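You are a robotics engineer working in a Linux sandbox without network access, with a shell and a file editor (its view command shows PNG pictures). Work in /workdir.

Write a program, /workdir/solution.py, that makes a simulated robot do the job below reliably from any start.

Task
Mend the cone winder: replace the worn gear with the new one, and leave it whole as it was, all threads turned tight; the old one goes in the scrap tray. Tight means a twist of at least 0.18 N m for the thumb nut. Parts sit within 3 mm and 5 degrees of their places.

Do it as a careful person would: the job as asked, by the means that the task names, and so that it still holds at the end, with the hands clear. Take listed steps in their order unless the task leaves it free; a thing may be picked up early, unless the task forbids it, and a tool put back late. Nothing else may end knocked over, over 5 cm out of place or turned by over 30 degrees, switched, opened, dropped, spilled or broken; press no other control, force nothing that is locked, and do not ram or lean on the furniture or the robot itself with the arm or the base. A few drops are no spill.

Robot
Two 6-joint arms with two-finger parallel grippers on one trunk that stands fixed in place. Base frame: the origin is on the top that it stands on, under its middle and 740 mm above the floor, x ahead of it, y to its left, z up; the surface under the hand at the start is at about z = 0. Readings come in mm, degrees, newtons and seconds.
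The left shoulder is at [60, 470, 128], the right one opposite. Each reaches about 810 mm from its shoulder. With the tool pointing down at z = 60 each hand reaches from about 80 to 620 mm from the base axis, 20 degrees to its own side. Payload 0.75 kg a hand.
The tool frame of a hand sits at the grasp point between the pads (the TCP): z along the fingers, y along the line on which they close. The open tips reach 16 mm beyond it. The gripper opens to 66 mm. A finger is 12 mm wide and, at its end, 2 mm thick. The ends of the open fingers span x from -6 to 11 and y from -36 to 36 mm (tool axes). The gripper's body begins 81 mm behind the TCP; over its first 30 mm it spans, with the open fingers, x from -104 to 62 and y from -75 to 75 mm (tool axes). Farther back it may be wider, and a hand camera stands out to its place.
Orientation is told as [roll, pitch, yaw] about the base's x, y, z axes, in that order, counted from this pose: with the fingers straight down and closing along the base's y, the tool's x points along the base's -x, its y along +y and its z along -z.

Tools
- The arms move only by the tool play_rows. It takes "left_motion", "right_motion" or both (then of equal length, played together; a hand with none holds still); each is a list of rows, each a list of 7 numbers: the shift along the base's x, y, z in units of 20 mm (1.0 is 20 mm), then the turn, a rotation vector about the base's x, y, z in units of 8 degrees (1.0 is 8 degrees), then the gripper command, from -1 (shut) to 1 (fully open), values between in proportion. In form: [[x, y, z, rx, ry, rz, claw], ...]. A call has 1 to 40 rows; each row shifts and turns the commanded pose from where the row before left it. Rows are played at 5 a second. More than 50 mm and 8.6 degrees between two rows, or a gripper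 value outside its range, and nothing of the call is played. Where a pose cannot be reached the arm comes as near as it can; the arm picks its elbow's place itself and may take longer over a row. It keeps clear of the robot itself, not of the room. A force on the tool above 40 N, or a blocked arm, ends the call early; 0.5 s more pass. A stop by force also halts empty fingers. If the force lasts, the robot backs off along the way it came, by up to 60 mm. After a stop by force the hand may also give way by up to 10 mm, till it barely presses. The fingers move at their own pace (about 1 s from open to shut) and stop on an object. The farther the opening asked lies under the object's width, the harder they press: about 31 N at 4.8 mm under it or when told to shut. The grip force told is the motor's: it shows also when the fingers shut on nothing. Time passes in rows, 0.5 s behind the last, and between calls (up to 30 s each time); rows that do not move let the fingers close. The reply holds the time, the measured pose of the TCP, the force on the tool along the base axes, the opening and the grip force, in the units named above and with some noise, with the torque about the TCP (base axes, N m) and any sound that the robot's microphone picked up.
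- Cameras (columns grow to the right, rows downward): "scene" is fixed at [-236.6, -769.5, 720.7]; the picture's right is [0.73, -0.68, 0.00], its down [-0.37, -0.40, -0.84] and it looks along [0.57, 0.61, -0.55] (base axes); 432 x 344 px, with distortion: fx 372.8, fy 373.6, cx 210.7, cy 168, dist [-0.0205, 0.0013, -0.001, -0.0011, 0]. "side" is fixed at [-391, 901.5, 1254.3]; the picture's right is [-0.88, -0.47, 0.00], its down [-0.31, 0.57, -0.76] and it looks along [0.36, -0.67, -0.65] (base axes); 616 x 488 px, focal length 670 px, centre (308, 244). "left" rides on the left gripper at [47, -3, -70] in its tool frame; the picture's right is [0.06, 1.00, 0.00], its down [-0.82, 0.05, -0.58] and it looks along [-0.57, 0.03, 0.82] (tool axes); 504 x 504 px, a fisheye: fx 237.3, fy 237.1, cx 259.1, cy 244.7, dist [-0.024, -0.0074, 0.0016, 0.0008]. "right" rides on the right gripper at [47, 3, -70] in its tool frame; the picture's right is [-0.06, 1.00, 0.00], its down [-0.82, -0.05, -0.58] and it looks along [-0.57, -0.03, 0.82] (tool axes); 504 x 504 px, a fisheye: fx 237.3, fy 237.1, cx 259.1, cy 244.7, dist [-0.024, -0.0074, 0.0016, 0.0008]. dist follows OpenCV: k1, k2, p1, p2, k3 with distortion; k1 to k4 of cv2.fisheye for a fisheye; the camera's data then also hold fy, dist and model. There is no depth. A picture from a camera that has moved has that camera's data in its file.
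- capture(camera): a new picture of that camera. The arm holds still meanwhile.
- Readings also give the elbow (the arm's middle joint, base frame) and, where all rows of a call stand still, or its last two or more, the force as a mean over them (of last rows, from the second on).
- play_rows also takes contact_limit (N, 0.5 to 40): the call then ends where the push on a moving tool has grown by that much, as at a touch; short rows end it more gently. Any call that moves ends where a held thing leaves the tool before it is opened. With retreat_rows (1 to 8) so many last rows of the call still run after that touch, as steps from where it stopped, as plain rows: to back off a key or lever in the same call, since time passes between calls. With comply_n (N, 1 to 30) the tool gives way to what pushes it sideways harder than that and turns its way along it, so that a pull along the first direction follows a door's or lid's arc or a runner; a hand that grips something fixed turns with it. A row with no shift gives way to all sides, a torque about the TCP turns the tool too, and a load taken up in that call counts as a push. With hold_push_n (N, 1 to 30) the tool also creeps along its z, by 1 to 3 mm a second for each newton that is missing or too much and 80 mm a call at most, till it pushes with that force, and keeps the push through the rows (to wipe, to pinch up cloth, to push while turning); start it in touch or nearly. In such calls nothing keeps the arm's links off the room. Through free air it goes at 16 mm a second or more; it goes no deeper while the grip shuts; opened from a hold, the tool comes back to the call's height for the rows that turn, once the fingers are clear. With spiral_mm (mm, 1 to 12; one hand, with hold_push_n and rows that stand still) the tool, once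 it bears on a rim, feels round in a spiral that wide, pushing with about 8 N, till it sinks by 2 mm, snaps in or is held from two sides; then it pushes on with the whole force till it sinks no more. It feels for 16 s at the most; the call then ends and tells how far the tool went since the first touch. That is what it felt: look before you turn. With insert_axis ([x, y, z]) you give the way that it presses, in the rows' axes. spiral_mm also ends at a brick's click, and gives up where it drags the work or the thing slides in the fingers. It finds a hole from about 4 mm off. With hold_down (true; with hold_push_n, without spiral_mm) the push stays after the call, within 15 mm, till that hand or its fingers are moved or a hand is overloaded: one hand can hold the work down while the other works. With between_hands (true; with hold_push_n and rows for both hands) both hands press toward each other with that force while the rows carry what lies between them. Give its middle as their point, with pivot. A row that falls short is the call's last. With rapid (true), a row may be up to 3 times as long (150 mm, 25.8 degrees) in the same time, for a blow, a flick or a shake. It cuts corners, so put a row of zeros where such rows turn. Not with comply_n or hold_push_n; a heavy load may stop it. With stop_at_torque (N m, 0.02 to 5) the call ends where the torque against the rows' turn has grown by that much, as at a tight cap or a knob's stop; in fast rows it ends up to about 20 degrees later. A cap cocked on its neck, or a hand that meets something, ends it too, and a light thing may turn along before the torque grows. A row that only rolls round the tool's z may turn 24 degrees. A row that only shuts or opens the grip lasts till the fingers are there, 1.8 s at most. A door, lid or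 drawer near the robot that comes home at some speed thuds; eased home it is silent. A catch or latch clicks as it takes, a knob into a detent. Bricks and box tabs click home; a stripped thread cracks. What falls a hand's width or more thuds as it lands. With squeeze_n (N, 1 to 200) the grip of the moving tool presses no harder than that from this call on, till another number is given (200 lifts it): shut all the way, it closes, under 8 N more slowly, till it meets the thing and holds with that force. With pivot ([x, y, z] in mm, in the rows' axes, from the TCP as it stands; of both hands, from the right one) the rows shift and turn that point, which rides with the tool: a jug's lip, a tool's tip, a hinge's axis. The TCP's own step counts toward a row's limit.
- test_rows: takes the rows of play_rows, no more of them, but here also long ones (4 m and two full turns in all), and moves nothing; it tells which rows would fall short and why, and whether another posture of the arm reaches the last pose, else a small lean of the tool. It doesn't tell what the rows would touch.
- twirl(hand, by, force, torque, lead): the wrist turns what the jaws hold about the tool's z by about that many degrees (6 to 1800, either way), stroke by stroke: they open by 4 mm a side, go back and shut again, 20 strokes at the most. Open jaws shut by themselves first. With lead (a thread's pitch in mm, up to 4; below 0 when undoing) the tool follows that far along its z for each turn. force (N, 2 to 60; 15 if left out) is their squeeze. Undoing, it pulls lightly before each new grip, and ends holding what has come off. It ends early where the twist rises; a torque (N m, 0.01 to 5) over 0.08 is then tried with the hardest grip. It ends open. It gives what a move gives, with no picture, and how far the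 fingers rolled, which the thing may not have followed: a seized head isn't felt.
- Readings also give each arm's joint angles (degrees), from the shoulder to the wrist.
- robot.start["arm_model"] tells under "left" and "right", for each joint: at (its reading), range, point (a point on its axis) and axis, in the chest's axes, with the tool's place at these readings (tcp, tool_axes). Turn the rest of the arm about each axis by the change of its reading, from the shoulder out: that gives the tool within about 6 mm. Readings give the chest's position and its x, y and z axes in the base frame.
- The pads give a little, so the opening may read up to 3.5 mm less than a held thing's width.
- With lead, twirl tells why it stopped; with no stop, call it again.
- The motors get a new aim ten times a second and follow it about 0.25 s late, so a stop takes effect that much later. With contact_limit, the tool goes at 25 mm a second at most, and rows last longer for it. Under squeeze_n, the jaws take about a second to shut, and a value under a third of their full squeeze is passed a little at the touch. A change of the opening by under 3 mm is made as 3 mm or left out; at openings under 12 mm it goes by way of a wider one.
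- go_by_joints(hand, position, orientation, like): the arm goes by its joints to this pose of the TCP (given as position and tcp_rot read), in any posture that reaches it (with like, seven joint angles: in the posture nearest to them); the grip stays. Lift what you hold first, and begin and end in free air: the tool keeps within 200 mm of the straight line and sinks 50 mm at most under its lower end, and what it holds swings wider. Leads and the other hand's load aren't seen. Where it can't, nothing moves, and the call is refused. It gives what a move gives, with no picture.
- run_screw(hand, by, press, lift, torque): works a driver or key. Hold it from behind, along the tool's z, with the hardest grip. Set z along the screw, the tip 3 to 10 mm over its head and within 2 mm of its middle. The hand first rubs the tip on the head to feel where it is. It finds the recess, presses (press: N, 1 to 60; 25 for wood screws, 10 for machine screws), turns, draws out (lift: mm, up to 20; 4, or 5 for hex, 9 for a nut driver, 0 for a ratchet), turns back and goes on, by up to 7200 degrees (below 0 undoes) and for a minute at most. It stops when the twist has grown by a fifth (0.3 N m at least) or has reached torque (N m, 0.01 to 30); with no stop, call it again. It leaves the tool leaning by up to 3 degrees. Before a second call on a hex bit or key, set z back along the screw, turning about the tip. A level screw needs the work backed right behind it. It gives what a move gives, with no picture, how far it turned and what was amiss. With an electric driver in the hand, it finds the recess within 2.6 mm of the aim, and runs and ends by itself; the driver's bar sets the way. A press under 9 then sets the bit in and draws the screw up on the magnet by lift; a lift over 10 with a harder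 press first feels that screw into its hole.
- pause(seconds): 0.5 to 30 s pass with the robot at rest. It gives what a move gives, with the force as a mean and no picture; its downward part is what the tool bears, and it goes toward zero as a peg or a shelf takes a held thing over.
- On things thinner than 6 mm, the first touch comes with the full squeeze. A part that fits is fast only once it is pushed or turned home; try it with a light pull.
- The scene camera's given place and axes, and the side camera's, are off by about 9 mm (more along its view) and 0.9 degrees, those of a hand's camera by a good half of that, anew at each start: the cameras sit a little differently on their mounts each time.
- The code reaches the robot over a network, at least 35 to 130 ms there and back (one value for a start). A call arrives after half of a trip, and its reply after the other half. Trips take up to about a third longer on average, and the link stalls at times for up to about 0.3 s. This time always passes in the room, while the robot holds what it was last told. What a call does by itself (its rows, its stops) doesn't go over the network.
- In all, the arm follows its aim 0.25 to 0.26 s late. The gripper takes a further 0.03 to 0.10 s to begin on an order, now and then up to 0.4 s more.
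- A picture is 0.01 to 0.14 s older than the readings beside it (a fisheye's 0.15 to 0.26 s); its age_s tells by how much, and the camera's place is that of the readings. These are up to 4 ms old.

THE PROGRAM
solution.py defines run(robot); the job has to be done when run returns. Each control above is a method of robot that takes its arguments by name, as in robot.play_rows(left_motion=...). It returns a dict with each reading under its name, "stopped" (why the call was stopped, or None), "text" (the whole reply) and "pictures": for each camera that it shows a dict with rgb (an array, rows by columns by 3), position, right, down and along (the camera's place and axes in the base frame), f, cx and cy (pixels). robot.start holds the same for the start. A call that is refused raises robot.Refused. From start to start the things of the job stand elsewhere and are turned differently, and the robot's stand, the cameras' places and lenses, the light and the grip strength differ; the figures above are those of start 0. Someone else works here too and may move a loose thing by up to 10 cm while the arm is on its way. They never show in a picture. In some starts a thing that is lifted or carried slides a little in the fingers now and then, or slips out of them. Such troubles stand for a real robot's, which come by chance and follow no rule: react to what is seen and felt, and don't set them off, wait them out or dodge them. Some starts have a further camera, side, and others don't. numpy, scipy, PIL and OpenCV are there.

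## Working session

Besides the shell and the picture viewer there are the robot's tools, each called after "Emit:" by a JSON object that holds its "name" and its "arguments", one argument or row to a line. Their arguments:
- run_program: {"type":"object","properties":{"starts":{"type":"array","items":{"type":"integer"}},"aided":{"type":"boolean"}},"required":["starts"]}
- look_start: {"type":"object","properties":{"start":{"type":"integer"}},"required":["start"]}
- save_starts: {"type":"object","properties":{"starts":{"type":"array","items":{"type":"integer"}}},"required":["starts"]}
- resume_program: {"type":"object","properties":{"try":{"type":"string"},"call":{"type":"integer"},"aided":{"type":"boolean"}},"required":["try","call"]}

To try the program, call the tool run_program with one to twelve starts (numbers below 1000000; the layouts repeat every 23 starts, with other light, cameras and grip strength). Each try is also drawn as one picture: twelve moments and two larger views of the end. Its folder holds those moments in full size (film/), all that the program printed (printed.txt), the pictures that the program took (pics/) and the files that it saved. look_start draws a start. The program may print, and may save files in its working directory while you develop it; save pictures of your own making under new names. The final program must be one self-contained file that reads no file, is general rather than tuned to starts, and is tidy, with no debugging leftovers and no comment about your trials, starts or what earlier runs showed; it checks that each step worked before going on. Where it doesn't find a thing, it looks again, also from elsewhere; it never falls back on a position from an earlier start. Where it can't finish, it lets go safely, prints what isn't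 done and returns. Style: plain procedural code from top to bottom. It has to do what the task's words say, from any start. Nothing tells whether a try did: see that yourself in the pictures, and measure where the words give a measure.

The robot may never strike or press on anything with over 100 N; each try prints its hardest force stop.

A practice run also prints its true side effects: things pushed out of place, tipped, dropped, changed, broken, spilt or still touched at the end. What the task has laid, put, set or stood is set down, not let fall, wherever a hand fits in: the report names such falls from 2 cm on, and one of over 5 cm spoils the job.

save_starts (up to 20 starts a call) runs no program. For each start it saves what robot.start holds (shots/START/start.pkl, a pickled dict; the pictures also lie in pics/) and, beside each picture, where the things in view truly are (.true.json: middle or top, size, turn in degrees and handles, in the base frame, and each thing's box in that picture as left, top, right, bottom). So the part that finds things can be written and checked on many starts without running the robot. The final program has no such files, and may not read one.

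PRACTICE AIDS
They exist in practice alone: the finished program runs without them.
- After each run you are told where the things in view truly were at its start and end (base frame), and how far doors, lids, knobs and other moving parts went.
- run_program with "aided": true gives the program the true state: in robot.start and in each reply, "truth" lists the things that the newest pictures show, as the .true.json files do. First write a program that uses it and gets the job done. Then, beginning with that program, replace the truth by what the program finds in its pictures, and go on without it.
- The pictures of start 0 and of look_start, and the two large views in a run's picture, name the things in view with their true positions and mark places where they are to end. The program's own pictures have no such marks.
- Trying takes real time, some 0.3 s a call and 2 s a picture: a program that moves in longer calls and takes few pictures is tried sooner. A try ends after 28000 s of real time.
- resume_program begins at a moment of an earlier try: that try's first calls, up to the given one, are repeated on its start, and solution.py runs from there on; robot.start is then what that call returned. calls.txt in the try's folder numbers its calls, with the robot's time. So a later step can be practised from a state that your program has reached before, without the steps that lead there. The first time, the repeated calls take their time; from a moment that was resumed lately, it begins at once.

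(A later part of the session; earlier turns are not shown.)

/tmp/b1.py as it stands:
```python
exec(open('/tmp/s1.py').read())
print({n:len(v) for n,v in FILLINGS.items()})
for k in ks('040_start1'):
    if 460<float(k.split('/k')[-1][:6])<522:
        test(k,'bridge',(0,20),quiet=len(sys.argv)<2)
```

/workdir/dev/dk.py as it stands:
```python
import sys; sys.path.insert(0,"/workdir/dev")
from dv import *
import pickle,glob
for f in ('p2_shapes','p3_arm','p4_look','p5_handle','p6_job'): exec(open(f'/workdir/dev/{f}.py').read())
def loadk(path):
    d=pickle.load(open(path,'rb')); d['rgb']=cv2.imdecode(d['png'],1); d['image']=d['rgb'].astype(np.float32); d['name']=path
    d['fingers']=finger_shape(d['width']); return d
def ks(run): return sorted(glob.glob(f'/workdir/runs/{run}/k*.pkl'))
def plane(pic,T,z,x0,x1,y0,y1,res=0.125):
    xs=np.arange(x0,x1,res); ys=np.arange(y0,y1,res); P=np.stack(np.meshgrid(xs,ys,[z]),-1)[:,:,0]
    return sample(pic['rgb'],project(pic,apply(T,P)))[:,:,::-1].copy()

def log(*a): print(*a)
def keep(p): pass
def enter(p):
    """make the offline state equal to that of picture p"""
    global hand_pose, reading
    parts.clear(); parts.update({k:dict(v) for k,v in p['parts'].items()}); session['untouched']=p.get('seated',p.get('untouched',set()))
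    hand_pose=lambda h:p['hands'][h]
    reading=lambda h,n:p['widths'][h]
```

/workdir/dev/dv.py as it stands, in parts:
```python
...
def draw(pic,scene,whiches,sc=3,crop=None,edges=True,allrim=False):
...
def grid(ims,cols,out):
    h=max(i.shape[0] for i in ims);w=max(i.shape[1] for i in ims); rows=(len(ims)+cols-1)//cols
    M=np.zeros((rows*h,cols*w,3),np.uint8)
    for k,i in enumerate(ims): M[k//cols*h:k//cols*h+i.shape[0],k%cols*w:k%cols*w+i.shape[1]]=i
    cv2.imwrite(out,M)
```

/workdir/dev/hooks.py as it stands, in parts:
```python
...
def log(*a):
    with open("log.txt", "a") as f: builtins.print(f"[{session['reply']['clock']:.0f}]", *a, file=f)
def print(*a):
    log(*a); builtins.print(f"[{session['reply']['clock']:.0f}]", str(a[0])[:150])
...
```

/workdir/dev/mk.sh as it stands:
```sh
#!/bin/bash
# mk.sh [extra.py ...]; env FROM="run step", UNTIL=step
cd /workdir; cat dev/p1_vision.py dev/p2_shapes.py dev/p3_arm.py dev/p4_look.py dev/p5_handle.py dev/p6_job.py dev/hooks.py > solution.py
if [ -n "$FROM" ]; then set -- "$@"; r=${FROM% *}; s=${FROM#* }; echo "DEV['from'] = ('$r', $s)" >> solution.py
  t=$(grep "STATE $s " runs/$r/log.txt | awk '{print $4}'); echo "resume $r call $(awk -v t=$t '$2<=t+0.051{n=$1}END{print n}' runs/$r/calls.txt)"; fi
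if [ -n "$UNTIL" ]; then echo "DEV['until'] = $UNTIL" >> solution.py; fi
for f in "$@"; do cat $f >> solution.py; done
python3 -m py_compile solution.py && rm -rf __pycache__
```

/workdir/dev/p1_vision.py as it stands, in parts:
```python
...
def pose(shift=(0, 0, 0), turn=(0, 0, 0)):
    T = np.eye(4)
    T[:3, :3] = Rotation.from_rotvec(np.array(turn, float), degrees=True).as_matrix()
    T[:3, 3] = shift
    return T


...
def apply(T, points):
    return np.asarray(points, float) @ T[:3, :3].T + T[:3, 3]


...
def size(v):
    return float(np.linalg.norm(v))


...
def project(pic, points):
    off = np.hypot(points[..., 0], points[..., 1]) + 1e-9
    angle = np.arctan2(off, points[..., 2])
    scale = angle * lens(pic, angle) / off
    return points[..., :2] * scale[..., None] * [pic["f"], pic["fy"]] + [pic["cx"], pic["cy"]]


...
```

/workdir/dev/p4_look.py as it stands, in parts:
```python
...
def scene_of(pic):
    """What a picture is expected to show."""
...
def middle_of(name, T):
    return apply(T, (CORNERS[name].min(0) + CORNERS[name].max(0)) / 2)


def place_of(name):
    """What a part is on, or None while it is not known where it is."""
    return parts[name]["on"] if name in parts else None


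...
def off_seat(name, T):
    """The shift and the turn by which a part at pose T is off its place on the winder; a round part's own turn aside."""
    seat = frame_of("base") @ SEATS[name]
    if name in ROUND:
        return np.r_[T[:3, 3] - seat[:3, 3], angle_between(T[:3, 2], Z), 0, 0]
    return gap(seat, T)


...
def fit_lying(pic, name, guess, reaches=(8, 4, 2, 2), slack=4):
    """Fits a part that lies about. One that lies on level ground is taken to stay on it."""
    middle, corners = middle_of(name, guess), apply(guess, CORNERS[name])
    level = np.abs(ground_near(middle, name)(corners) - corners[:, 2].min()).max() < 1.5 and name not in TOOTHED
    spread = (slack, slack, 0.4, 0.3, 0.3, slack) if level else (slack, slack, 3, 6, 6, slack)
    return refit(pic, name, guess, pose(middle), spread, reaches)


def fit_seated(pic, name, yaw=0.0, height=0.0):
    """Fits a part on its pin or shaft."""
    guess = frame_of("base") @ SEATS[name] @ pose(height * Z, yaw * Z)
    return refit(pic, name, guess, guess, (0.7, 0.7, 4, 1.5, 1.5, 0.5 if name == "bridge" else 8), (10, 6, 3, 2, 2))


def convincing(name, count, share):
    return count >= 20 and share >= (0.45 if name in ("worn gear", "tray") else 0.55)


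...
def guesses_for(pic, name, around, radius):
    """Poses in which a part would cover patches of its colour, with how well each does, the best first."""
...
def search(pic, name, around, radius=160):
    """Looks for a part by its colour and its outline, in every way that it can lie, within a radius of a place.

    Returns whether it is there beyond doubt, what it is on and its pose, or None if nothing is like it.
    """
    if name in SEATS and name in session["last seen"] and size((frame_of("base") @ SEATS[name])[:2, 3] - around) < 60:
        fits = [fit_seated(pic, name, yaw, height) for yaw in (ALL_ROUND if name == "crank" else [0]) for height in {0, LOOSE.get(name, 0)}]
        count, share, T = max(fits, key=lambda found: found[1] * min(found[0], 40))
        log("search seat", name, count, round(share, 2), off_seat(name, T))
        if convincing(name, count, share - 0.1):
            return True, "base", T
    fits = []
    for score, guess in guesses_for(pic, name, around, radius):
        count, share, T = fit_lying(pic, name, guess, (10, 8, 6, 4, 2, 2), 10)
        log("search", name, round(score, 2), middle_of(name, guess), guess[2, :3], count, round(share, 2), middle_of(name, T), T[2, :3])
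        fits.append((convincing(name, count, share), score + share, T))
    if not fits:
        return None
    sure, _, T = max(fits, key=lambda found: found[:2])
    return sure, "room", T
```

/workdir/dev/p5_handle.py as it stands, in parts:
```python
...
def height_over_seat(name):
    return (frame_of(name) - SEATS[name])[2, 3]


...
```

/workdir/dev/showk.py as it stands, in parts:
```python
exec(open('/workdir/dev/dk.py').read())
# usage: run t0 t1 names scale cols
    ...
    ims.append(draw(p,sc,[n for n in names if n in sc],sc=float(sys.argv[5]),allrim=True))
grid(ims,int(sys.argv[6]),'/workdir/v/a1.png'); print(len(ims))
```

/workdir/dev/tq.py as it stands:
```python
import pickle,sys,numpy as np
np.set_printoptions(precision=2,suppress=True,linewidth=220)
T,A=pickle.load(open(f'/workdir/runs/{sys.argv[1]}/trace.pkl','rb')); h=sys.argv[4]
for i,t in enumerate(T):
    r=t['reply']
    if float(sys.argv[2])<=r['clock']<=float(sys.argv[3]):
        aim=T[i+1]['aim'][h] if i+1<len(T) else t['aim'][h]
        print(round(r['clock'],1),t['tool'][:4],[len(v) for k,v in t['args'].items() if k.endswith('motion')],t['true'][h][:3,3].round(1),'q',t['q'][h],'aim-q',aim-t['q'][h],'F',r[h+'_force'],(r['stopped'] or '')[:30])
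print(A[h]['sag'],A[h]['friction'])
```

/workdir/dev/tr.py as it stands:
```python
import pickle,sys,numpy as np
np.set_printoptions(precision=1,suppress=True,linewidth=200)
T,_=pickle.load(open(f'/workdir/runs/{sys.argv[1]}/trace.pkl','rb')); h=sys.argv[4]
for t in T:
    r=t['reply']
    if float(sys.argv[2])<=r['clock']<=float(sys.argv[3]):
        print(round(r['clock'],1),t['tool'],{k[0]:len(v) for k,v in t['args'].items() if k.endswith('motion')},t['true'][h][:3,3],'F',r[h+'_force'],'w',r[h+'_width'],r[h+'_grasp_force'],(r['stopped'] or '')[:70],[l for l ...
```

```bash
cd /workdir; python3 - <<'E'
p='dev/p4_look.py'; s=open(p).read()
old=s[s.index("    fits = []\n    for score, guess in guesses_for"):]
new='''    fits = []
    for score, guess in guesses_for(pic, name, around, radius):
        count, share, T = fit_lying(pic, name, guess, (10, 8, 6, 4, 2, 2), 10)
        log("search", name, round(score, 2), middle_of(name, guess), guess[2, :3], count, round(share, 2), middle_of(name, T), T[2, :3])
        fits.append((convincing(name, count, share), score + share, T))
    if not fits:
        return None
    sure, _, T = max(fits, key=lambda found: found[:2])
    if name == "bridge":  # its long edges fit as well when it is slid along them
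        count, share, T = max((fit_lying(pic, name, T @ pose(slide * Y)) for slide in range(-42, 43, 6)), key=lambda found: found[0] * found[1])
        sure = convincing(name, count, share - 0.1)
        log("slid", count, share)
    return sure, "room", T
'''
s=s.replace(old,new); open(p,'w').write(s)
E
python3 /tmp/b1.py 1 | grep "slid\|==>"
```

```text
slid 136 0.9251700680272109
==> 40_start1/k0462.6_28.pkl bridge cam [ 40.  38. 199.] (True, 'room', array([-0.5, 22.9, 89.2]), array([-0.,  0.,  1.])) was None 5.5 s
slid 108 0.38571428571428573
==> 40_start1/k0468.7_29.pkl bridge cam [-10.  70. 198.] (False, 'room', array([  5.1, 122.8,  72.2]), array([-0.23,  0.31,  0.92])) was None 5.6 s
slid 43 0.13354037267080746
==> 40_start1/k0474.9_30.pkl bridge cam [ -5. 106. 198.] (False, 'room', array([-49.3, 153.9,  50.5]), array([-0.17, -0.26,  0.95])) was None 5.3 s
slid 131 0.9924242424242424
==> 40_start1/k0483.0_31.pkl bridge cam [-38. 126. 201.] (True, 'room', array([-0.1, 23.5, 89. ]), array([-0., -0.,  1.])) was None 5.3 s
slid 218 1.0
==> 40_start1/k0491.3_32.pkl bridge cam [ -0.  14. 200.] (True, 'room', array([-0.5, 23.3, 89.1]), array([ 0.01, -0.  ,  1.  ])) was [ 3.3 31.7 84.9] 5.2 s
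slid 261 0.9157894736842105
==> 40_start1/k0495.3_33.pkl bridge cam [ 40. -19. 219.] (True, 'room', array([-0.5, 23.2, 88.9]), array([0., 0., 1.])) was [-0.5 29.4 88.2] 4.9 s
slid 212 0.986046511627907
==> 40_start1/k0511.3_34.pkl bridge cam [ -4.  11. 199.] (True, 'room', array([-0.3, 23.4, 89.2]), array([-0., -0.,  1.])) was None 5.2 s
slid 240 0.8191126279863481
==> 40_start1/k0519.3_35.pkl bridge cam [ 36. -22. 218.] (True, 'room', array([-0.5, 23.3, 88.9]), array([-0.01,  0.  ,  1.  ])) was [-0.8 23.2 83.4] 5.1 s
slid 266 0.95
==> 40_start1/k0521.3_36.pkl bridge cam [ 21. -18. 187.] (True, 'room', array([-0.7, 23.2, 88.9]), array([-0.05,  0.01,  1.  ])) was [-2.1 24.2 85.8] 5.5 s
```

```bash
cd /workdir; FROM="040_start9 5" dev/mk.sh
```

```text
resume 040_start9 call 96
```

Emit:
{"name": "resume_program", "arguments": {
  "try": "040_start9",
  "call": 96
}}

```text
start 9: the program ran to its end; ended at 716 s after 206 calls; force stops 0; side effects: none; picture: runs/041_start9/film.png
truly, at the start (base frame, mm): drive gear middle [205.0, 132.0, 58.0], turned -90.0 degrees; spindle gear middle [205.0, 10.0, 58.0], turned -90.0 degrees; new gear middle [138.0, -124.0, 23.0], turned 19.0 degrees; bridge plate middle [205.0, 80.0, 62.0], turned -90.0 degrees; thumb nut middle [205.0, 60.0, 75.0], turned -90.0 degrees; winding head middle [205.0, 10.0, 104.0], turned -90.0 degrees; winder crank middle [205.0, 149.0, 96.0], turned -90.0 degrees; worn gear middle [205.0, 60.0, 44.0], turned -84.0 degrees; scrap tray top [220.0, -290.0, 15.0], turned -90.0 degrees; cone winder project board middle [270.0, -20.0, 6.0], turned -90.0 degrees; cone winder base middle [205.0, 80.0, 44.0], turned -90.0 degrees; scrap tray middle [220.0, -290.0, 22.0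], turned -90.0 degrees; cone winder leaflet middle [531.0, -393.0, 133.0], turned -89.0 degrees; blue t-shirt middle [372.0, 471.0, 34.0], its own corners (two of the hem, then the upper outer ends) [[372.0, 402.0, 2.0], [372.0, 459.0, 1.0], [466.0, 500.0, 1.0], [290.0, 412.0, 5.0]], the middle of its top edge [377.0, 562.0, 2.0], 21% lying open; paper tape roll middle [600.0, 270.0, 8.0], turned -90.0 degrees; ribbon reel middle [590.0, 365.0, 11.0], turned -20.0 degrees
truly, at the end (base frame, mm): drive gear middle [205.0, 133.0, 58.0], turned -89.0 degrees; spindle gear middle [206.0, 11.0, 58.0], turned -90.0 degrees; new gear middle [138.0, -124.0, 23.0], turned 19.0 degrees; bridge plate middle [206.0, 81.0, 62.0], turned -89.0 degrees; thumb nut middle [51.0, -28.0, 13.0], turned -164.0 degrees; winding head middle [305.0, -104.0, 46.0], turned -92.0 degrees; winder crank middle [199.0, 268.0, 33.0], turned 0.0 degrees; worn gear middle [206.0, 61.0, 44.0], turned -84.0 degrees; scrap tray top [220.0, -290.0, 15.0], turned -90.0 degrees; scrap tray middle [220.0, -290.0, 22.0], turned -90.0 degrees; cone winder project board middle [270.0, -20.0, 6.0], turned -90.0 degrees; cone winder base middle [206.0, 81.0, 44.0], turned -89.0 degrees; blue t-shirt middle [372.0, 471.0, 34.0], its own corners (two of the hem, then the upper outer ends) [[372.0, 402.0, 2.0], [372.0, 459.0, 1.0], [466.0, 500.0, 1.0], [290.0, 412.0, 5.0]], the middle of its top edge [377.0, 562.0, 2.0], 21% lying open; cone winder leaflet middle [531.0, -393.0, 133.0], turned -89.0 degrees; ribbon reel middle [590.0, 365.0, 11.0], turned -20.0 degrees; paper tape roll middle [600.0, 270.0, 8.0], turned -90.0 degrees
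[367] Mishap: the nut has slipped out of the fingers
[470] Mishap: the fingers shut to 7 mm on the nut
[516] Mishap: the left arm was stopped on its way (out of reach)
[554] Mishap: the left arm was stopped on its way (out of reach)
[592] Mishap: the left arm was stopped on its way (out of reach)
[624] Mishap: the left arm was stopped on its way (out of reach)
[658] Mishap: the left arm was stopped on its way (out of reach)
[693] Mishap: the left arm was stopped on its way (out of reach)
[716] Stopped, as it went wrong too often. Not done: take the nut off; take the bridge off; put the worn gear in the tray; put the new gear in; put the brid
```

```bash
cd /workdir; cut -c1-200 runs/041_start9/log.txt | grep -v "\] look" | head -120
```

```text
[192] STEP 6 take_nut_off left
[193] travel left [-19. 208.  58.] [ -2.   3. 112.] 124 at 122
[206] trim 1 [1.47 0.12 0.47] [ 0.33 -0.62  1.52  0.02]
[207] shut nut left [-2.32  3.69 85.49] [  0.46  -0.48 124.18] F [-1.7, 0.9, 0.3] M [0.06, -0.21, 0.02] w 25.9 33.2 None []
[216] twisted left [-0.43  3.98 86.11] [-0.31 -0.99 93.77] F [-1.2, -0.5, -3.2] M [-0.08, -0.11, -0.06] w 25.9 32.7 None []
[225] trim 1 [0.42 0.19 0.74] [ 0.46 -0.58 -0.42  0.8 ]
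[226] shut nut left [-2.39  3.76 88.59] [ -0.29  -0.48 123.28] F [-1.4, 1.5, -0.6] M [-0.04, 0.01, 0.0] w 25.9 32.9 None []
[235] twisted left [-0.09  4.21 88.85] [-0.53 -0.82 92.79] F [-1.4, -0.3, -0.1] M [-0.07, -0.11, -0.04] w 25.5 32.8 None []
[244] trim 1 [0.71 0.33 0.78] [-0.52  0.6   0.71  0.75]
[245] shut nut left [-1.54  2.66 88.6 ] [ -0.52   0.08 123.35] F [-1.2, -0.2, -0.4] M [-0.03, 0.04, 0.02] w 25.5 33.5 None []
[254] twisted left [-0.09  3.32 89.19] [-0.67 -0.5  92.67] F [-1.2, 0.9, 1.0] M [-0.06, -0.18, -0.05] w 25.5 33.2 None []
[262] trim 1 [0.39 0.44 0.42] [0.35 0.53 0.4  0.71]
[264] shut nut left [-1.97  2.92 90.01] [ -0.01   0.23 123.47] F [0.0, -1.0, 0.0] M [0.07, -0.03, 0.02] w 25.2 33.7 None []
[272] twisted left [-0.21  3.4  90.91] [-0.66 -0.82 92.61] F [-0.1, 1.4, 4.8] M [0.03, -0.16, -0.03] w 25.2 32.8 None []
[291] trim 7 [0.98 0.   0.43] [-0.03  0.43  1.23  1.9 ]
[292] shut nut left [-2.28  3.18 90.36] [ -0.09  -0.1  122.28] F [-0.1, 1.6, 0.3] M [-0.09, -0.02, 0.0] w 25.2 33.0 None []
[301] twisted left [-0.28  3.8  91.  ] [-0.46 -0.86 91.11] F [-1.3, 1.2, -1.5] M [-0.04, -0.2, -0.02] w 25.2 32.8 None []
[304] pull left [-0.29  3.91 91.19] [-0.39 -0.78 91.21] F [1.3, -5.3, -9.2] M [-0.16, -0.12, 0.0] w 25.2 33.3 None []
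[315] trim 2 [0.65 0.   0.07] [0.04 0.02 0.69 0.75]
[316] shut nut left [-2.22  3.29 92.05] [  0.27  -0.05 123.41] F [-0.2, -0.9, 0.2] M [-0.09, -0.01, -0.02] w 25.5 32.9 None []
[325] twisted left [-0.32  4.01 93.29] [-0.25 -0.73 92.73] F [0.4, 0.8, 1.0] M [-0.03, -0.2, -0.05] w 25.2 33.5 None []
[328] pull left [-0.33  4.02 93.48] [-0.17 -0.64 92.73] F [2.5, -5.7, -4.4] M [-0.15, -0.04, 0.04] w 25.2 33.5 None []
[337] trim 1 [0.5  0.76 0.45] [0.67 0.67 0.5  0.87]
[338] shut nut left [-1.46  2.38 94.32] [  0.14   0.45 123.3 ] F [-0.4, 0.8, -0.3] M [-0.01, -0.03, -0.01] w 25.2 33.2 None []
[347] twisted left [-0.99  3.46 97.44] [-0.98 -0.35 92.53] F [-0.6, 2.9, -1.5] M [-0.12, -0.06, -0.02] w 25.2 33.1 None []
[350] pull left [ -1.12   4.75 106.79] [-1.4  -0.15 92.69] F [0.2, -1.7, -1.8] M [-0.02, -0.02, 0.02] w 19.2 0.2 None []
[353] travel left [  0.   2. 127.] [ 85. 208.  47.] -90 at 127
[367] Mishap: the nut has slipped out of the fingers
[374] travel left [ 88. 208.  79.] [ 20. 230. 195.] 45 at 195
[384] travel left [ 19. 232. 194.] [ 87. 245. 130.] 90 at 194
[388] search nut 0.72 [ 45.23 131.03  42.9 ] [0. 1. 0.] 0 0.0 [ 45.23 131.03  42.9 ] [-0.  1.  0.]
[388] search nut 0.71 [ 45.26 131.03  41.05] [0.07 0.73 0.68] 0 0.0 [ 45.26 131.03  41.05] [0.07 0.73 0.68]
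[388] search nut 0.7 [ 46.55 131.41  42.9 ] [0. 1. 0.] 0 0.0 [ 46.55 131.41  42.9 ] [-0.  1.  0.]
[388] search nut 0.7 [ 44.   128.93  41.1 ] [0.05 0.72 0.69] 0 0.0 [ 44.   128.93  41.1 ] [0.05 0.72 0.69]
[388] search nut 0.7 [ 45.26 131.03  41.09] [0.05 0.74 0.67] 0 0.0 [ 45.26 131.03  41.09] [0.05 0.74 0.67]
[388] search nut 0.7 [ -5.44 148.5   24.3 ] [0. 1. 0.] 0 0.0 [ -5.44 148.5   24.3 ] [0. 1. 0.]
[388] search nut 0.7 [ -5.44 148.5   34.29] [ 0.05  0.93 -0.36] 0 0.0 [ -5.44 148.5   34.29] [ 0.05  0.93 -0.36]
[388] search nut 0.7 [ 46.55 131.41  42.78] [0.02 1.   0.07] 0 0.0 [ 46.55 131.41  42.78] [0.02 1.   0.07]
[388] search nut 0.7 [ 46.55 131.41  42.7 ] [0.06 0.99 0.1 ] 0 0.0 [ 46.55 131.41  42.7 ] [0.06 0.99 0.1 ]
[388] search nut 0.7 [ 42.58 130.23  41.09] [0.05 0.74 0.67] 0 0.0 [ 42.58 130.23  41.09] [0.05 0.74 0.67]
[388] search nut 0.7 [ 42.58 130.23  40.99] [0.1  0.74 0.67] 0 0.0 [ 42.58 130.23  40.99] [0.1  0.74 0.67]
[388] travel left [ 88. 245. 129.] [ 45. 166. 130.] 90 at 130
[390] search nut 0.56 [ 24.67 195.33  48.57] [-0.35  0.41  0.84] 0 0.0 [ 24.67 195.33  48.57] [-0.35  0.41  0.84]
[390] search nut 0.56 [ 42.79 100.47  42.9 ] [0. 1. 0.] 0 0.0 [ 42.79 100.47  42.9 ] [-0.  1.  0.]
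[390] search nut 0.56 [ 42.79 100.47  46.77] [0.13 0.87 0.48] 0 0.0 [ 42.79 100.47  46.77] [0.13 0.87 0.48]
[390] search nut 0.56 [ 22.95 196.87  49.02] [-0.15 -0.31 -0.94] 2 0.02 [ 23.22 197.71  49.05] [-0.15 -0.31 -0.94]
[390] search nut 0.55 [ 21.95 193.48  51.59] [0.31 0.92 0.23] 1 0.02 [ 22.87 193.02  51.55] [0.31 0.92 0.23]
[390] search nut 0.55 [ 21.95 193.48  52.59] [0.22 0.93 0.28] 1 0.02 [ 22.2  193.86  52.6 ] [0.22 0.93 0.28]
[390] search nut 0.55 [43.16 50.66 42.6 ] [-0.36  0.58  0.73] 2 0.04 [44.03 50.74 42.59] [-0.36  0.58  0.73]
[390] search nut 0.55 [43.16 50.66 46.05] [-0.36  0.81  0.46] 1 0.02 [44.16 50.52 46.05] [-0.36  0.81  0.46]
[390] search nut 0.55 [ 23.18 195.2   49.68] [0.4  0.55 0.74] 1 0.01 [ 24.   195.19  49.67] [0.4  0.55 0.74]
[390] search nut 0.55 [ 23.18 195.2   50.8 ] [0.35 0.54 0.76] 0 0.0 [ 23.64 195.29  50.8 ] [0.35 0.54 0.76]
[390] search nut 0.55 [ 23.39 193.57  49.44] [-0.13  0.33  0.94] 0 0.0 [ 23.39 193.57  49.44] [-0.13  0.33  0.94]
[390] search nut 0.55 [ 23.39 193.57  50.47] [-0.21  0.44  0.87] 0 0.0 [ 23.39 193.57  50.47] [-0.21  0.44  0.87]
[390] search nut 0.55 [ 23.37 193.55  48.95] [0.35 0.41 0.84] 0 0.0 [ 23.37 193.55  48.95] [0.35 0.41 0.84]
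[390] search nut 0.55 [ 23.37 193.55  51.23] [0.15 0.45 0.88] 3 0.03 [ 23.1  193.91  51.25] [0.15 0.45 0.88]
[390] travel left [ 49. 165. 131.] [ 44.  86. 130.] 90 at 131
[393] search nut 0.74 [-9.17 -5.51 81.28] [0.48 0.56 0.68] 13 0.15 [-12.11  -8.14  81.46] [0.48 0.56 0.68]
[393] search nut 0.74 [-9.17 -5.51 83.37] [0.4  0.55 0.74] 17 0.2 [-11.48  -7.8   83.52] [0.4  0.55 0.74]
[393] search nut 0.72 [-8.92 -6.99 82.05] [0.35 0.41 0.84] 9 0.11 [-11.49  -9.31  82.19] [0.35 0.41 0.84]
[393] search nut 0.72 [-8.92 -6.99 84.68] [0.25 0.43 0.87] 10 0.13 [-10.28  -9.01  84.74] [0.25 0.43 0.87]
[393] search nut 0.72 [-9.14 -6.99 80.44] [-0.03  1.    0.05] 27 0.28 [-6.06 -3.69 79.98] [-0.03  1.    0.05]
[393] search nut 0.72 [-9.14 -6.99 85.28] [0.13 0.87 0.48] 7 0.09 [-12.7   -7.86  85.43] [0.13 0.87 0.48]
[393] search nut 0.71 [-8.84 -6.99 80.73] [0.13 0.33 0.94] 16 0.17 [-5.74 -3.05 80.54] [0.13 0.33 0.94]
[393] search nut 0.71 [-8.84 -6.99 84.18] [0.13 0.33 0.94] 8 0.1 [-10.22  -9.26  84.26] [0.13 0.32 0.94]
[393] search nut 0.71 [-8.98 -5.49 80.33] [0.35 0.35 0.87] 13 0.15 [-11.68  -7.14  80.35] [0.35 0.35 0.87]
[393] search nut 0.7 [-9.29 -5.53 83.92] [0.35 0.87 0.35] 12 0.15 [-12.37  -9.53  84.12] [0.35 0.87 0.35]
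[393] search nut 0.69 [-9.2  -5.52 83.93] [0.48 0.87 0.13] 12 0.13 [-13.54  -6.9   84.1 ] [0.48 0.87 0.13]
[393] search nut 0.69 [-9.04 -6.99 81.26] [-0.35  0.41  0.84] 10 0.13 [-12.03  -8.96  81.39] [-0.35  0.41  0.84]
[393] search nut 0.69 [-9.04 -6.99 83.5 ] [-0.35  0.41  0.84] 10 0.13 [-11.26  -8.59  83.62] [-0.35  0.41  0.84]
[393] travel left [ 45.  85. 130.] [ -6.  31. 130.] 90 at 130
[397] search seat nut 58 0.6 [ 0.04 -0.06  5.59  0.1   0.    0.  ]
[397] search nut 0.82 [-0.37  0.4  86.2 ] [ 0.  0. -1.] 50 0.5 [ 0.26  1.33 85.02] [ 0.02 -0.04 -1.  ]
[397] search nut 0.78 [-1.34  0.36 86.02] [0.1  0.   0.99] 36 0.36 [ 0.01  1.37 85.73] [ 0.12 -0.02  0.99]
[397] search nut 0.74 [-0.43  2.42 89.46] [0.12 0.74 0.66] 37 0.37 [ 0.48  2.41 89.21] [0.12 0.74 0.67]
[397] search nut 0.74 [-0.43  2.42 89.47] [0.09 0.77 0.63] 35 0.34 [-0.09  2.47 88.97] [0.09 0.77 0.63]
[397] search nut 0.74 [-0.31 -1.64 89.44] [0.1  0.78 0.62] 31 0.3 [ 0.27 -0.86 89.56] [0.09 0.77 0.63]
[397] search nut 0.74 [-1.34 -0.65 89.44] [0.1  0.77 0.63] 39 0.36 [-0.81 -0.85 89.53] [0.11 0.76 0.64]
[397] search nut 0.73 [-2.1  -0.77 90.95] [0.01 0.98 0.19] 18 0.25 [-2.49 -1.74 91.01] [0.01 0.98 0.19]
[397] search nut 0.73 [ 0.65 -0.6  89.47] [0.09 0.77 0.63] 38 0.35 [ 0.43 -0.76 89.56] [0.1  0.77 0.63]
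[397] search nut 0.72 [-2.19  1.23 90.95] [-0.01  0.98  0.19] 27 0.3 [-1.04  1.59 90.94] [-0.01  0.98  0.19]
[397] travel left [ -5.  31. 131.] [ 27.  24. 130.] 40 at 131
[402] search seat nut 75 0.71 [0.24 0.2  2.61 0.31 0.   0.  ]
[403] travel left [ 28.  25. 127.] [ -2.   3. 115.] 124 at 127
[423] trim 2 [1.4  0.47 0.22] [-0.59  0.25 -1.51  0.39]
[424] shut nut left [-1.81  2.94 91.09] [ -0.29   0.56 123.65] F [-1.7, 2.1, 0.3] M [-0.08, -0.02, 0.01] w 25.5 32.7 None []
[433] twisted left [-0.2   3.87 90.74] [-0.71 -0.36 92.18] F [0.2, 1.4, -1.4] M [-0.03, -0.02, -0.23] w 25.5 33.2 None []
[446] trim 4 [0.9  0.13 0.12] [-0.07 -0.02 -1.03  1.15]
[448] shut nut left [-1.92  3.32 91.79] [ -0.35   0.06 122.88] F [-1.2, 2.7, -0.4] M [-0.03, 0.0, 0.03] w 25.2 33.0 None []
[456] twisted left [ 0.43  3.94 94.73] [-1.01 -0.38 92.01] F [-1.1, 2.2, -1.4] M [0.01, 0.0, 0.04] w 23.3 32.3 None []
[467] trim 2 [0.64 0.64 0.17] [-0.7   0.06 -0.69  0.74]
[468] shut nut left [-0.15  3.1  92.56] [ -0.43   0.23 123.38] F [-0.1, -0.7, -0.5] M [0.0, 0.01, -0.01] w 7.0 33.0 None []
[470] Mishap: the fingers shut to 7 mm on the nut
[475] travel left [  1.   3. 121.] [ 20. 230. 195.] 45 at 195
[490] travel left [ 19. 231. 195.] [  1.  36. 130.] 90 at 195
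[497] search seat nut 10 0.1 [-0.07 -0.01  0.13  0.08  0.    0.  ]
[497] search nut 0.59 [-28.7  -78.42  41.09] [0.05 0.74 0.67] 0 0.0 [-28.7  -78.42  41.09] [0.05 0.74 0.67]
[497] search nut 0.59 [-28.7  -78.42  64.84] [-0.36  0.66  0.66] 0 0.0 [-28.7  -78.42  64.84] [-0.36  0.66  0.66]
[497] search nut 0.59 [ 31.04 -74.22  41.1 ] [0.05 0.72 0.69] 0 0.0 [ 31.04 -74.22  41.1 ] [0.05 0.72 0.69]
[497] search nut 0.57 [-28.7  -78.42  41.1 ] [0.05 0.72 0.69] 0 0.0 [-28.7  -78.42  41.1 ] [0.05 0.72 0.69]
[497] search nut 0.57 [-28.7  -78.42  61.09] [-0.39  0.72  0.58] 0 0.0 [-28.7  -78.42  61.09] [-0.39  0.72  0.58]
[497] search nut 0.56 [-31.31 -79.03  41.05] [0.07 0.73 0.68] 0 0.0 [-31.31 -79.03  41.05] [0.07 0.73 0.68]
[497] search nut 0.56 [-31.39 -77.32  41.1 ] [0.05 0.72 0.69] 0 0.0 [-31.39 -77.32  41.1 ] [0.05 0.72 0.69]
[497] search nut 0.56 [ 29.45 -68.98  41.05] [0.07 0.73 0.68] 0 0.0 [ 29.45 -68.98  41.05] [0.07 0.73 0.68]
[497] search nut 0.56 [ 29.45 -68.98  63.75] [0.46 0.6  0.66] 0 0.0 [ 29.45 -68.98  63.75] [0.46 0.6  0.66]
[497] search nut 0.56 [ 30.92 -72.53  41.09] [0.05 0.74 0.67] 0 0.0 [ 30.92 -72.53  41.09] [0.05 0.74 0.67]
[497] search nut 0.55 [-30.  -78.9  37.7] [ 0.  0. -1.] 0 0.0 [-30.  -78.9  37.7] [-0.  0. -1.]
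[497] travel left [  1.  37. 132.] [-29. -43. 130.] 90 at 132
[500] search nut 0.63 [-147.3   -86.44   13.4 ] [0. 1. 0.] 45 0.55 [-152.93  -87.76   13.4 ] [ 0.  1. -0.]
[500] search nut 0.63 [-147.3   -86.44   13.4 ] [0. 1. 0.] 25 0.31 [-147.87  -87.99   13.4 ] [-0.  1. -0.]
[500] search nut 0.61 [ 34.24 -27.88  41.09] [0.05 0.74 0.67] 0 0.0 [ 34.24 -27.88  41.09] [0.05 0.74 0.67]
[500] search nut 0.61 [ 34.24 -27.88  41.69] [0.31 0.74 0.6 ] 0 0.0 [ 34.24 -27.88  41.69] [0.31 0.74 0.6 ]
[500] search nut 0.61 [-149.76  -85.17   11.59] [0.05 0.74 0.67] 16 0.2 [-152.29  -82.72   11.6 ] [0.05 0.74 0.67]
[500] search nut 0.59 [-151.47  -87.52   11.6 ] [0.05 0.72 0.69] 20 0.26 [-150.18  -90.98   11.59] [0.05 0.72 0.69]
[500] search nut 0.59 [ 32.6  -27.84  42.9 ] [0. 1. 0.] 0 0.0 [ 32.6  -27.84  42.9 ] [-0.  1.  0.]
[500] search nut 0.59 [ 32.6  -27.84  43.76] [ 0.31  0.95 -0.1 ] 1 0.02 [ 33.3  -29.01  43.73] [ 0.31  0.95 -0.1 ]
[500] search nut 0.59 [-151.07  -89.33   11.55] [0.07 0.73 0.68] 24 0.31 [-151.2   -92.53   11.56] [0.07 0.73 0.68]
[500] search nut 0.58 [-144.87  -87.7    13.4 ] [0. 1. 0.] 14 0.18 [-143.16  -90.89   13.4 ] [-0.  1. -0.]
[500] travel left [-30. -42. 129.] [-178.  -63.  130.] 135 at 230
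[516] Mishap: the left arm was stopped on its way (out of reach)
```

View /workdir/runs/041_start9/film.png

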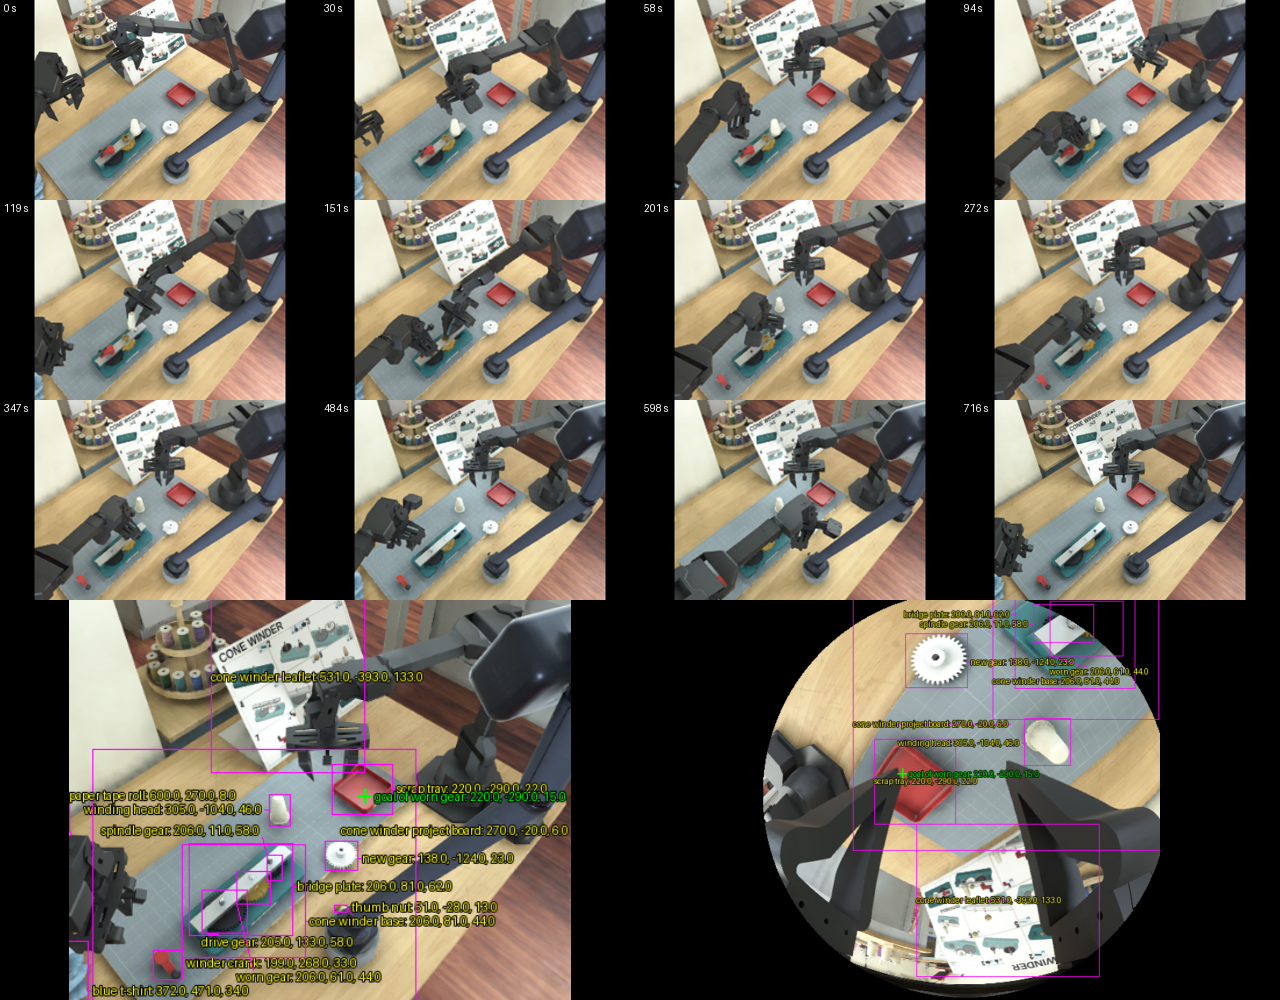

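```bash
cd /workdir; cat > dev/crop.py <<'E'
exec(open('/workdir/dev/dk.py').read())
# run t0 t1 x,y,z half scale cols [names]: crops round a room point
run,t0,t1=sys.argv[1],float(sys.argv[2]),float(sys.argv[3]); P=np.array(eval(sys.argv[4]),float); half=int(sys.argv[5]); sc=float(sys.argv[6]); ims=[]
for k in [k for k in ks(run) if t0<=float(k.split('/k')[-1][:6])<=t1]:
    p=loadk(k); enter(p); u,v=project(p,apply(p['room'],P))
    if not (0<u<504 and 0<v<504): continue
    im=draw(p,scene_of(p),[n for n in sys.argv[8].split(',') if n in parts],sc=sc) if len(sys.argv)>8 else cv2.resize(p['rgb'][:,:,::-1],None,fx=sc,fy=sc,interpolation=cv2.INTER_CUBIC)
    h=int(half*sc); im=np.pad(im,((h,h),(h,h),(0,0)))[int(v*sc):int(v*sc)+2*h,int(u*sc):int(u*sc)+2*h].copy()
    cv2.putText(im,k.split('/k')[-1][:6],(3,14),0,.5,(0,255,255)); ims.append(im)
grid(ims,int(sys.argv[7]),'/workdir/v/a1.png'); print(len(ims))
E
python3 dev/crop.py 041_start9 300 470 0,0,80 60 2.5 5; python3 dev/tr.py 041_start9 336 356 left;  python3 dev/tr.py 041_start9 422 470 left
```

```text
9
336.9 play_rows {'l': 5} [-2.8  2.7 93.4] F [-1.0, 2.3, -1.2] w 44.4 0.0  []
338.1 play_rows {'l': 1} [-1.5  2.4 94.3] F [-0.4, 0.8, -0.3] w 25.2 33.2  []
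346.8 play_rows {'l': 40} [-1.   3.5 97.4] F [-0.6, 2.9, -1.5] w 25.2 33.1  []
347.6 play_rows {'l': 1} [-1.3  4.4 97.4] F [-1.0, 1.3, -1.5] w 25.2 32.8  []
348.4 play_rows {'l': 1} [-1.3  4.4 97.4] F [0.6, -0.2, -0.4] w 25.2 32.9  []
350.3 play_rows {'l': 6} [ -1.1   4.8 106.8] F [0.2, -1.7, -1.8] w 19.2 0.2  []
351.2 play_rows {'l': 1} [ -1.2   4.8 106.8] F [1.2, 1.7, -0.2] w 0.0 25.1 stopped in row 1 (left hand): the held thing left the tool; the comman []
352.9 play_rows {'l': 5} [  0.3   1.8 127.1] F [0.7, -0.8, -3.3] w 0.0 25.7  []
423.4 play_rows {'l': 5} [-1.3  3.2 91.1] F [-0.4, -0.6, -0.4] w 43.7 0.1  []
424.4 play_rows {'l': 1} [-1.8  2.9 91.1] F [-1.7, 2.1, 0.3] w 25.5 32.7  []
433.0 play_rows {'l': 40} [-0.2  3.9 90.7] F [0.2, 1.4, -1.4] w 25.5 33.2  []
433.9 play_rows {'l': 1} [-0.2  3.9 90.6] F [-0.1, 1.6, 0.3] w 25.5 33.3  []
434.9 play_rows {'l': 1} [ 0.1  4.  90.7] F [-0.4, 2.0, -2.1] w 44.4 0.1  []
438.9 play_rows {'l': 17} [ 2.2  3.8 90.5] F [1.0, -1.1, 1.0] w 44.4 0.1  []
441.6 play_rows {'l': 5} [-1.   2.3 91.6] F [-1.4, 2.5, -1.9] w 44.4 0.1  []
443.2 play_rows {'l': 5} [-1.2  2.6 91.7] F [-0.1, -0.5, 0.2] w 44.4 0.0  []
444.9 play_rows {'l': 5} [-1.7  1.8 91.6] F [1.3, -2.3, 1.1] w 44.4 0.1  []
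446.5 play_rows {'l': 5} [-2.   3.3 91.8] F [-1.3, 1.3, -0.7] w 44.4 0.1  []
447.7 play_rows {'l': 1} [-1.9  3.3 91.8] F [-1.2, 2.7, -0.4] w 25.2 33.0  []
456.4 play_rows {'l': 40} [ 0.4  3.9 94.7] F [-1.1, 2.2, -1.4] w 23.3 32.3  []
457.2 play_rows {'l': 1} [ 0.7  4.  94.9] F [-0.4, 0.1, -2.5] w 23.3 33.1  []
458.4 play_rows {'l': 1} [ 1.   4.1 94.8] F [-0.2, 0.1, -1.2] w 44.0 0.1  []
462.5 play_rows {'l': 17} [ 1.1  3.9 94.9] F [1.6, -2.4, -0.6] w 44.0 0.1  []
465.1 play_rows {'l': 5} [ 0.2  3.2 92.7] F [-0.4, 0.0, 0.7] w 44.0 0.1  []
466.8 play_rows {'l': 5} [-0.4  3.6 92.6] F [-0.2, 0.1, 1.0] w 44.0 0.0  []
468.2 play_rows {'l': 1} [-0.1  3.1 92.6] F [-0.1, -0.7, -0.5] w 7.0 33.0  []
469.6 play_rows {'l': 1} [-0.   3.1 92.6] F [0.3, 0.5, -0.8] w 44.0 0.1  []
```

View /workdir/v/a1.png

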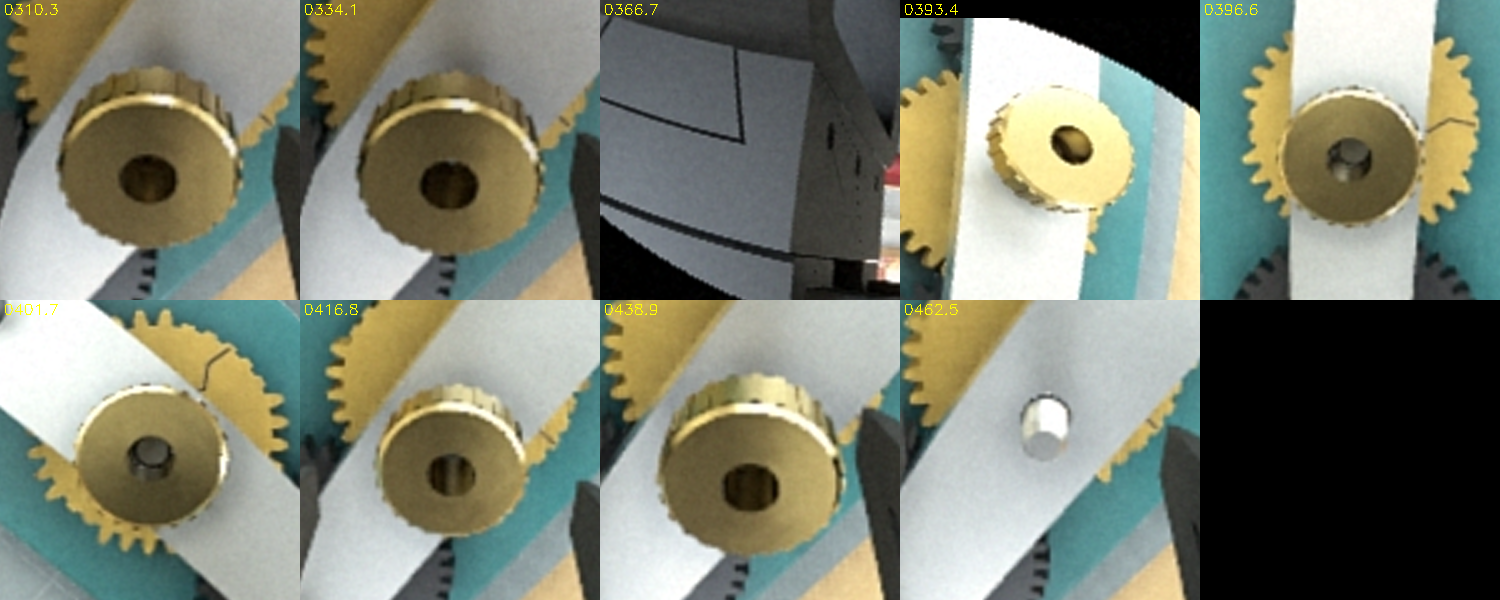

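```bash
cd /workdir; for r in 039_start0 039_start1 039_start2 039_start3 039_start13 040_start1 040_start3 040_start6 040_start8 040_start13; do echo -n "$r: "; sed -n '/STEP 6/,/STEP 7/p' runs/$r/log.txt | grep "shut nut\|twisted\|\] pull" | sed 's/\[ */[/g' | awk '{k=$2; for(i=1;i<=NF;i++) if($i ~ /^\[/ && i>2){z=$(i+2); break}; gsub(/\]/,"",z); printf "%s%.1f ", substr(k,1,1), z}'; echo; done
cat > /tmp/n1.py <<'E'
import sys; sys.path.insert(0,'/workdir/dev')
from dk import *
for run,t0,t1 in (('041_start9',192,470),('040_start8',278,400),('040_start1',200,371),('040_start1',766,900)):
    print(run)
    for k in ks(run):
        t=float(k.split('/k')[-1][:6])
        if t0<t<t1:
            p=loadk(k); enter(p)
            if place_of('nut')!='base' or size(p['hands'][p['hand']][:2,3])>12: continue
            h=height_over_seat('nut'); out=[]
            for g in (0,3.5,7):
                c,s,T=fit_seated(p,'nut',0,g); out.append((c,round(s,2),off_seat('nut',T)[:3].round(1).tolist()))
            print(t,round(p['hands'][p['hand']][2,3]),round(h,1),out)
E
python3 /tmp/n1.py
```

```text
039_start0: s86.1 t86.4 s86.8 t87.8 s90.1 t90.7 s91.5 t91.8 s91.0 t91.7 p91.6 s93.0 t93.6 p93.5 s93.6 t94.5 p101.5 
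039_start1: s88.1 t88.4 s88.4 t89.1 s90.2 t91.0 s91.4 t92.0 s91.9 t92.5 p92.7 s94.0 t94.5 p94.6 s95.2 t96.0 p101.7 
039_start2: s88.8 t89.5 s88.1 t89.2 s87.5 t88.2 s91.1 t91.9 s92.9 t93.2 p93.4 s93.9 t94.5 p94.7 s94.4 t95.1 p102.3 
039_start3: 
039_start13: s83.5 t84.2 
040_start1: s86.9 t87.5 s87.6 t88.1 s88.9 t89.2 s90.2 t90.9 s91.4 t92.1 p92.2 s93.7 t94.1 p94.2 s94.5 t95.1 p103.4 
040_start3: s85.8 t86.5 s87.9 t88.8 s90.1 t90.6 s91.2 t91.9 s90.7 t91.5 p91.6 s93.9 t94.6 p94.7 s95.2 t95.7 p104.8 
040_start6: s87.7 t88.2 s89.3 t89.8 s89.9 t90.9 s91.0 t91.7 s91.2 t92.5 p92.6 s94.3 t95.2 p95.4 s96.3 t97.1 p104.6 
040_start8: s87.8 t88.2 s89.0 t89.6 s89.4 t90.3 s89.9 t90.2 s91.9 t92.4 p92.5 s92.2 t92.8 p92.9 s95.8 t96.4 p105.2 
040_start13: s91.3 t92.1 s86.9 t87.4 s89.2 t90.2 s89.7 t90.4 s90.7 t91.5 p91.7 s92.9 t93.7 p93.8 s93.4 t94.5 p105.2 
041_start9
201.0 112 -0.0 [(87, 0.83, [0.2, -0.1, -0.2]), (80, 0.78, [0.2, -0.3, 0.7]), (13, 0.12, [0.2, 0.0, 6.6])]
222.3 86 1.1 [(85, 0.81, [0.1, -0.2, 1.5]), (80, 0.77, [0.1, -0.3, 1.7]), (79, 0.76, [0.1, -0.4, 1.9])]
241.1 89 2.3 [(81, 0.78, [0.1, -0.2, 2.4]), (79, 0.76, [0.2, -0.3, 2.6]), (80, 0.77, [0.2, -0.4, 2.8])]
259.7 89 3.4 [(79, 0.75, [0.1, -0.1, 3.4]), (80, 0.76, [0.1, -0.2, 3.7]), (78, 0.74, [0.2, -0.3, 4.0])]
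278.3 89 4.6 [(72, 0.68, [0.1, -0.1, 4.1]), (72, 0.68, [0.1, -0.3, 4.4]), (73, 0.7, [0.2, -0.3, 4.7])]
310.3 91 5.7 [(60, 0.57, [0.2, 0.1, 4.7]), (68, 0.66, [0.2, -0.1, 5.2]), (70, 0.68, [0.2, -0.3, 5.6])]
334.1 92 6.9 [(76, 0.72, [0.2, 0.1, 6.4]), (85, 0.8, [0.1, -0.2, 6.8]), (85, 0.8, [0.2, -0.2, 7.0])]
416.8 115 2.6 [(12, 0.12, [0.1, 0.0, 0.4]), (58, 0.55, [-0.1, -0.1, 6.7]), (61, 0.59, [-0.1, -0.3, 7.4])]
438.9 91 3.8 [(9, 0.09, [0.1, 0.0, 0.0]), (66, 0.63, [0.0, -0.1, 7.4]), (68, 0.65, [0.1, -0.2, 7.6])]
462.5 95 4.9 [(2, 0.02, [0.0, 0.0, -0.3]), (0, 0.0, [0.0, 0.0, 3.4]), (2, 0.02, [0.0, 0.0, 7.1])]
040_start8
040_start1
207.7 111 0.0 [(75, 0.77, [0.1, 0.1, 0.7]), (76, 0.78, [0.1, 0.2, 1.2]), (19, 0.19, [-0.1, 0.1, 6.2])]
228.6 87 1.1 [(83, 0.82, [0.1, 0.2, 1.5]), (83, 0.83, [0.1, 0.2, 1.7]), (10, 0.1, [0.1, 0.1, 6.1])]
247.6 88 2.3 [(74, 0.73, [0.1, 0.1, 2.8]), (72, 0.72, [0.1, 0.2, 3.0]), (73, 0.72, [0.1, 0.2, 3.2])]
268.0 90 3.4 [(71, 0.71, [0.0, -0.0, 3.6]), (70, 0.71, [0.1, 0.1, 3.9]), (69, 0.7, [0.1, 0.2, 4.2])]
288.1 91 4.6 [(67, 0.68, [0.0, -0.1, 4.6]), (67, 0.68, [0.1, 0.0, 4.9]), (67, 0.68, [0.1, 0.1, 5.2])]
310.9 93 5.7 [(29, 0.3, [0.1, -0.3, 3.4]), (60, 0.61, [0.1, -0.0, 5.7]), (57, 0.59, [0.1, 0.1, 6.0])]
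333.2 94 6.9 [(12, 0.12, [0.1, -0.1, 0.0]), (78, 0.82, [0.1, -0.1, 7.0]), (79, 0.83, [0.1, 0.0, 7.3])]
040_start1
772.3 94 5.8 [(28, 0.26, [0.1, -0.2, 2.3]), (61, 0.58, [0.0, -0.1, 5.9]), (62, 0.59, [0.1, 0.0, 6.1])]
806.6 90 4.6 [(80, 0.75, [0.0, -0.1, 5.0]), (83, 0.81, [0.1, -0.0, 5.3]), (84, 0.84, [0.1, 0.1, 5.6])]
836.0 90 3.5 [(76, 0.72, [-0.1, -0.0, 4.2]), (79, 0.75, [0.0, 0.1, 4.5]), (78, 0.74, [0.1, 0.2, 4.7])]
870.3 89 2.4 [(81, 0.79, [0.1, -0.1, 2.8]), (81, 0.79, [0.2, 0.0, 3.1]), (82, 0.79, [0.3, 0.2, 3.7])]
899.5 89 1.3 [(87, 0.82, [0.1, -0.0, 2.0]), (85, 0.8, [0.2, 0.1, 2.4]), (79, 0.75, [0.3, 0.1, 2.8])]
```

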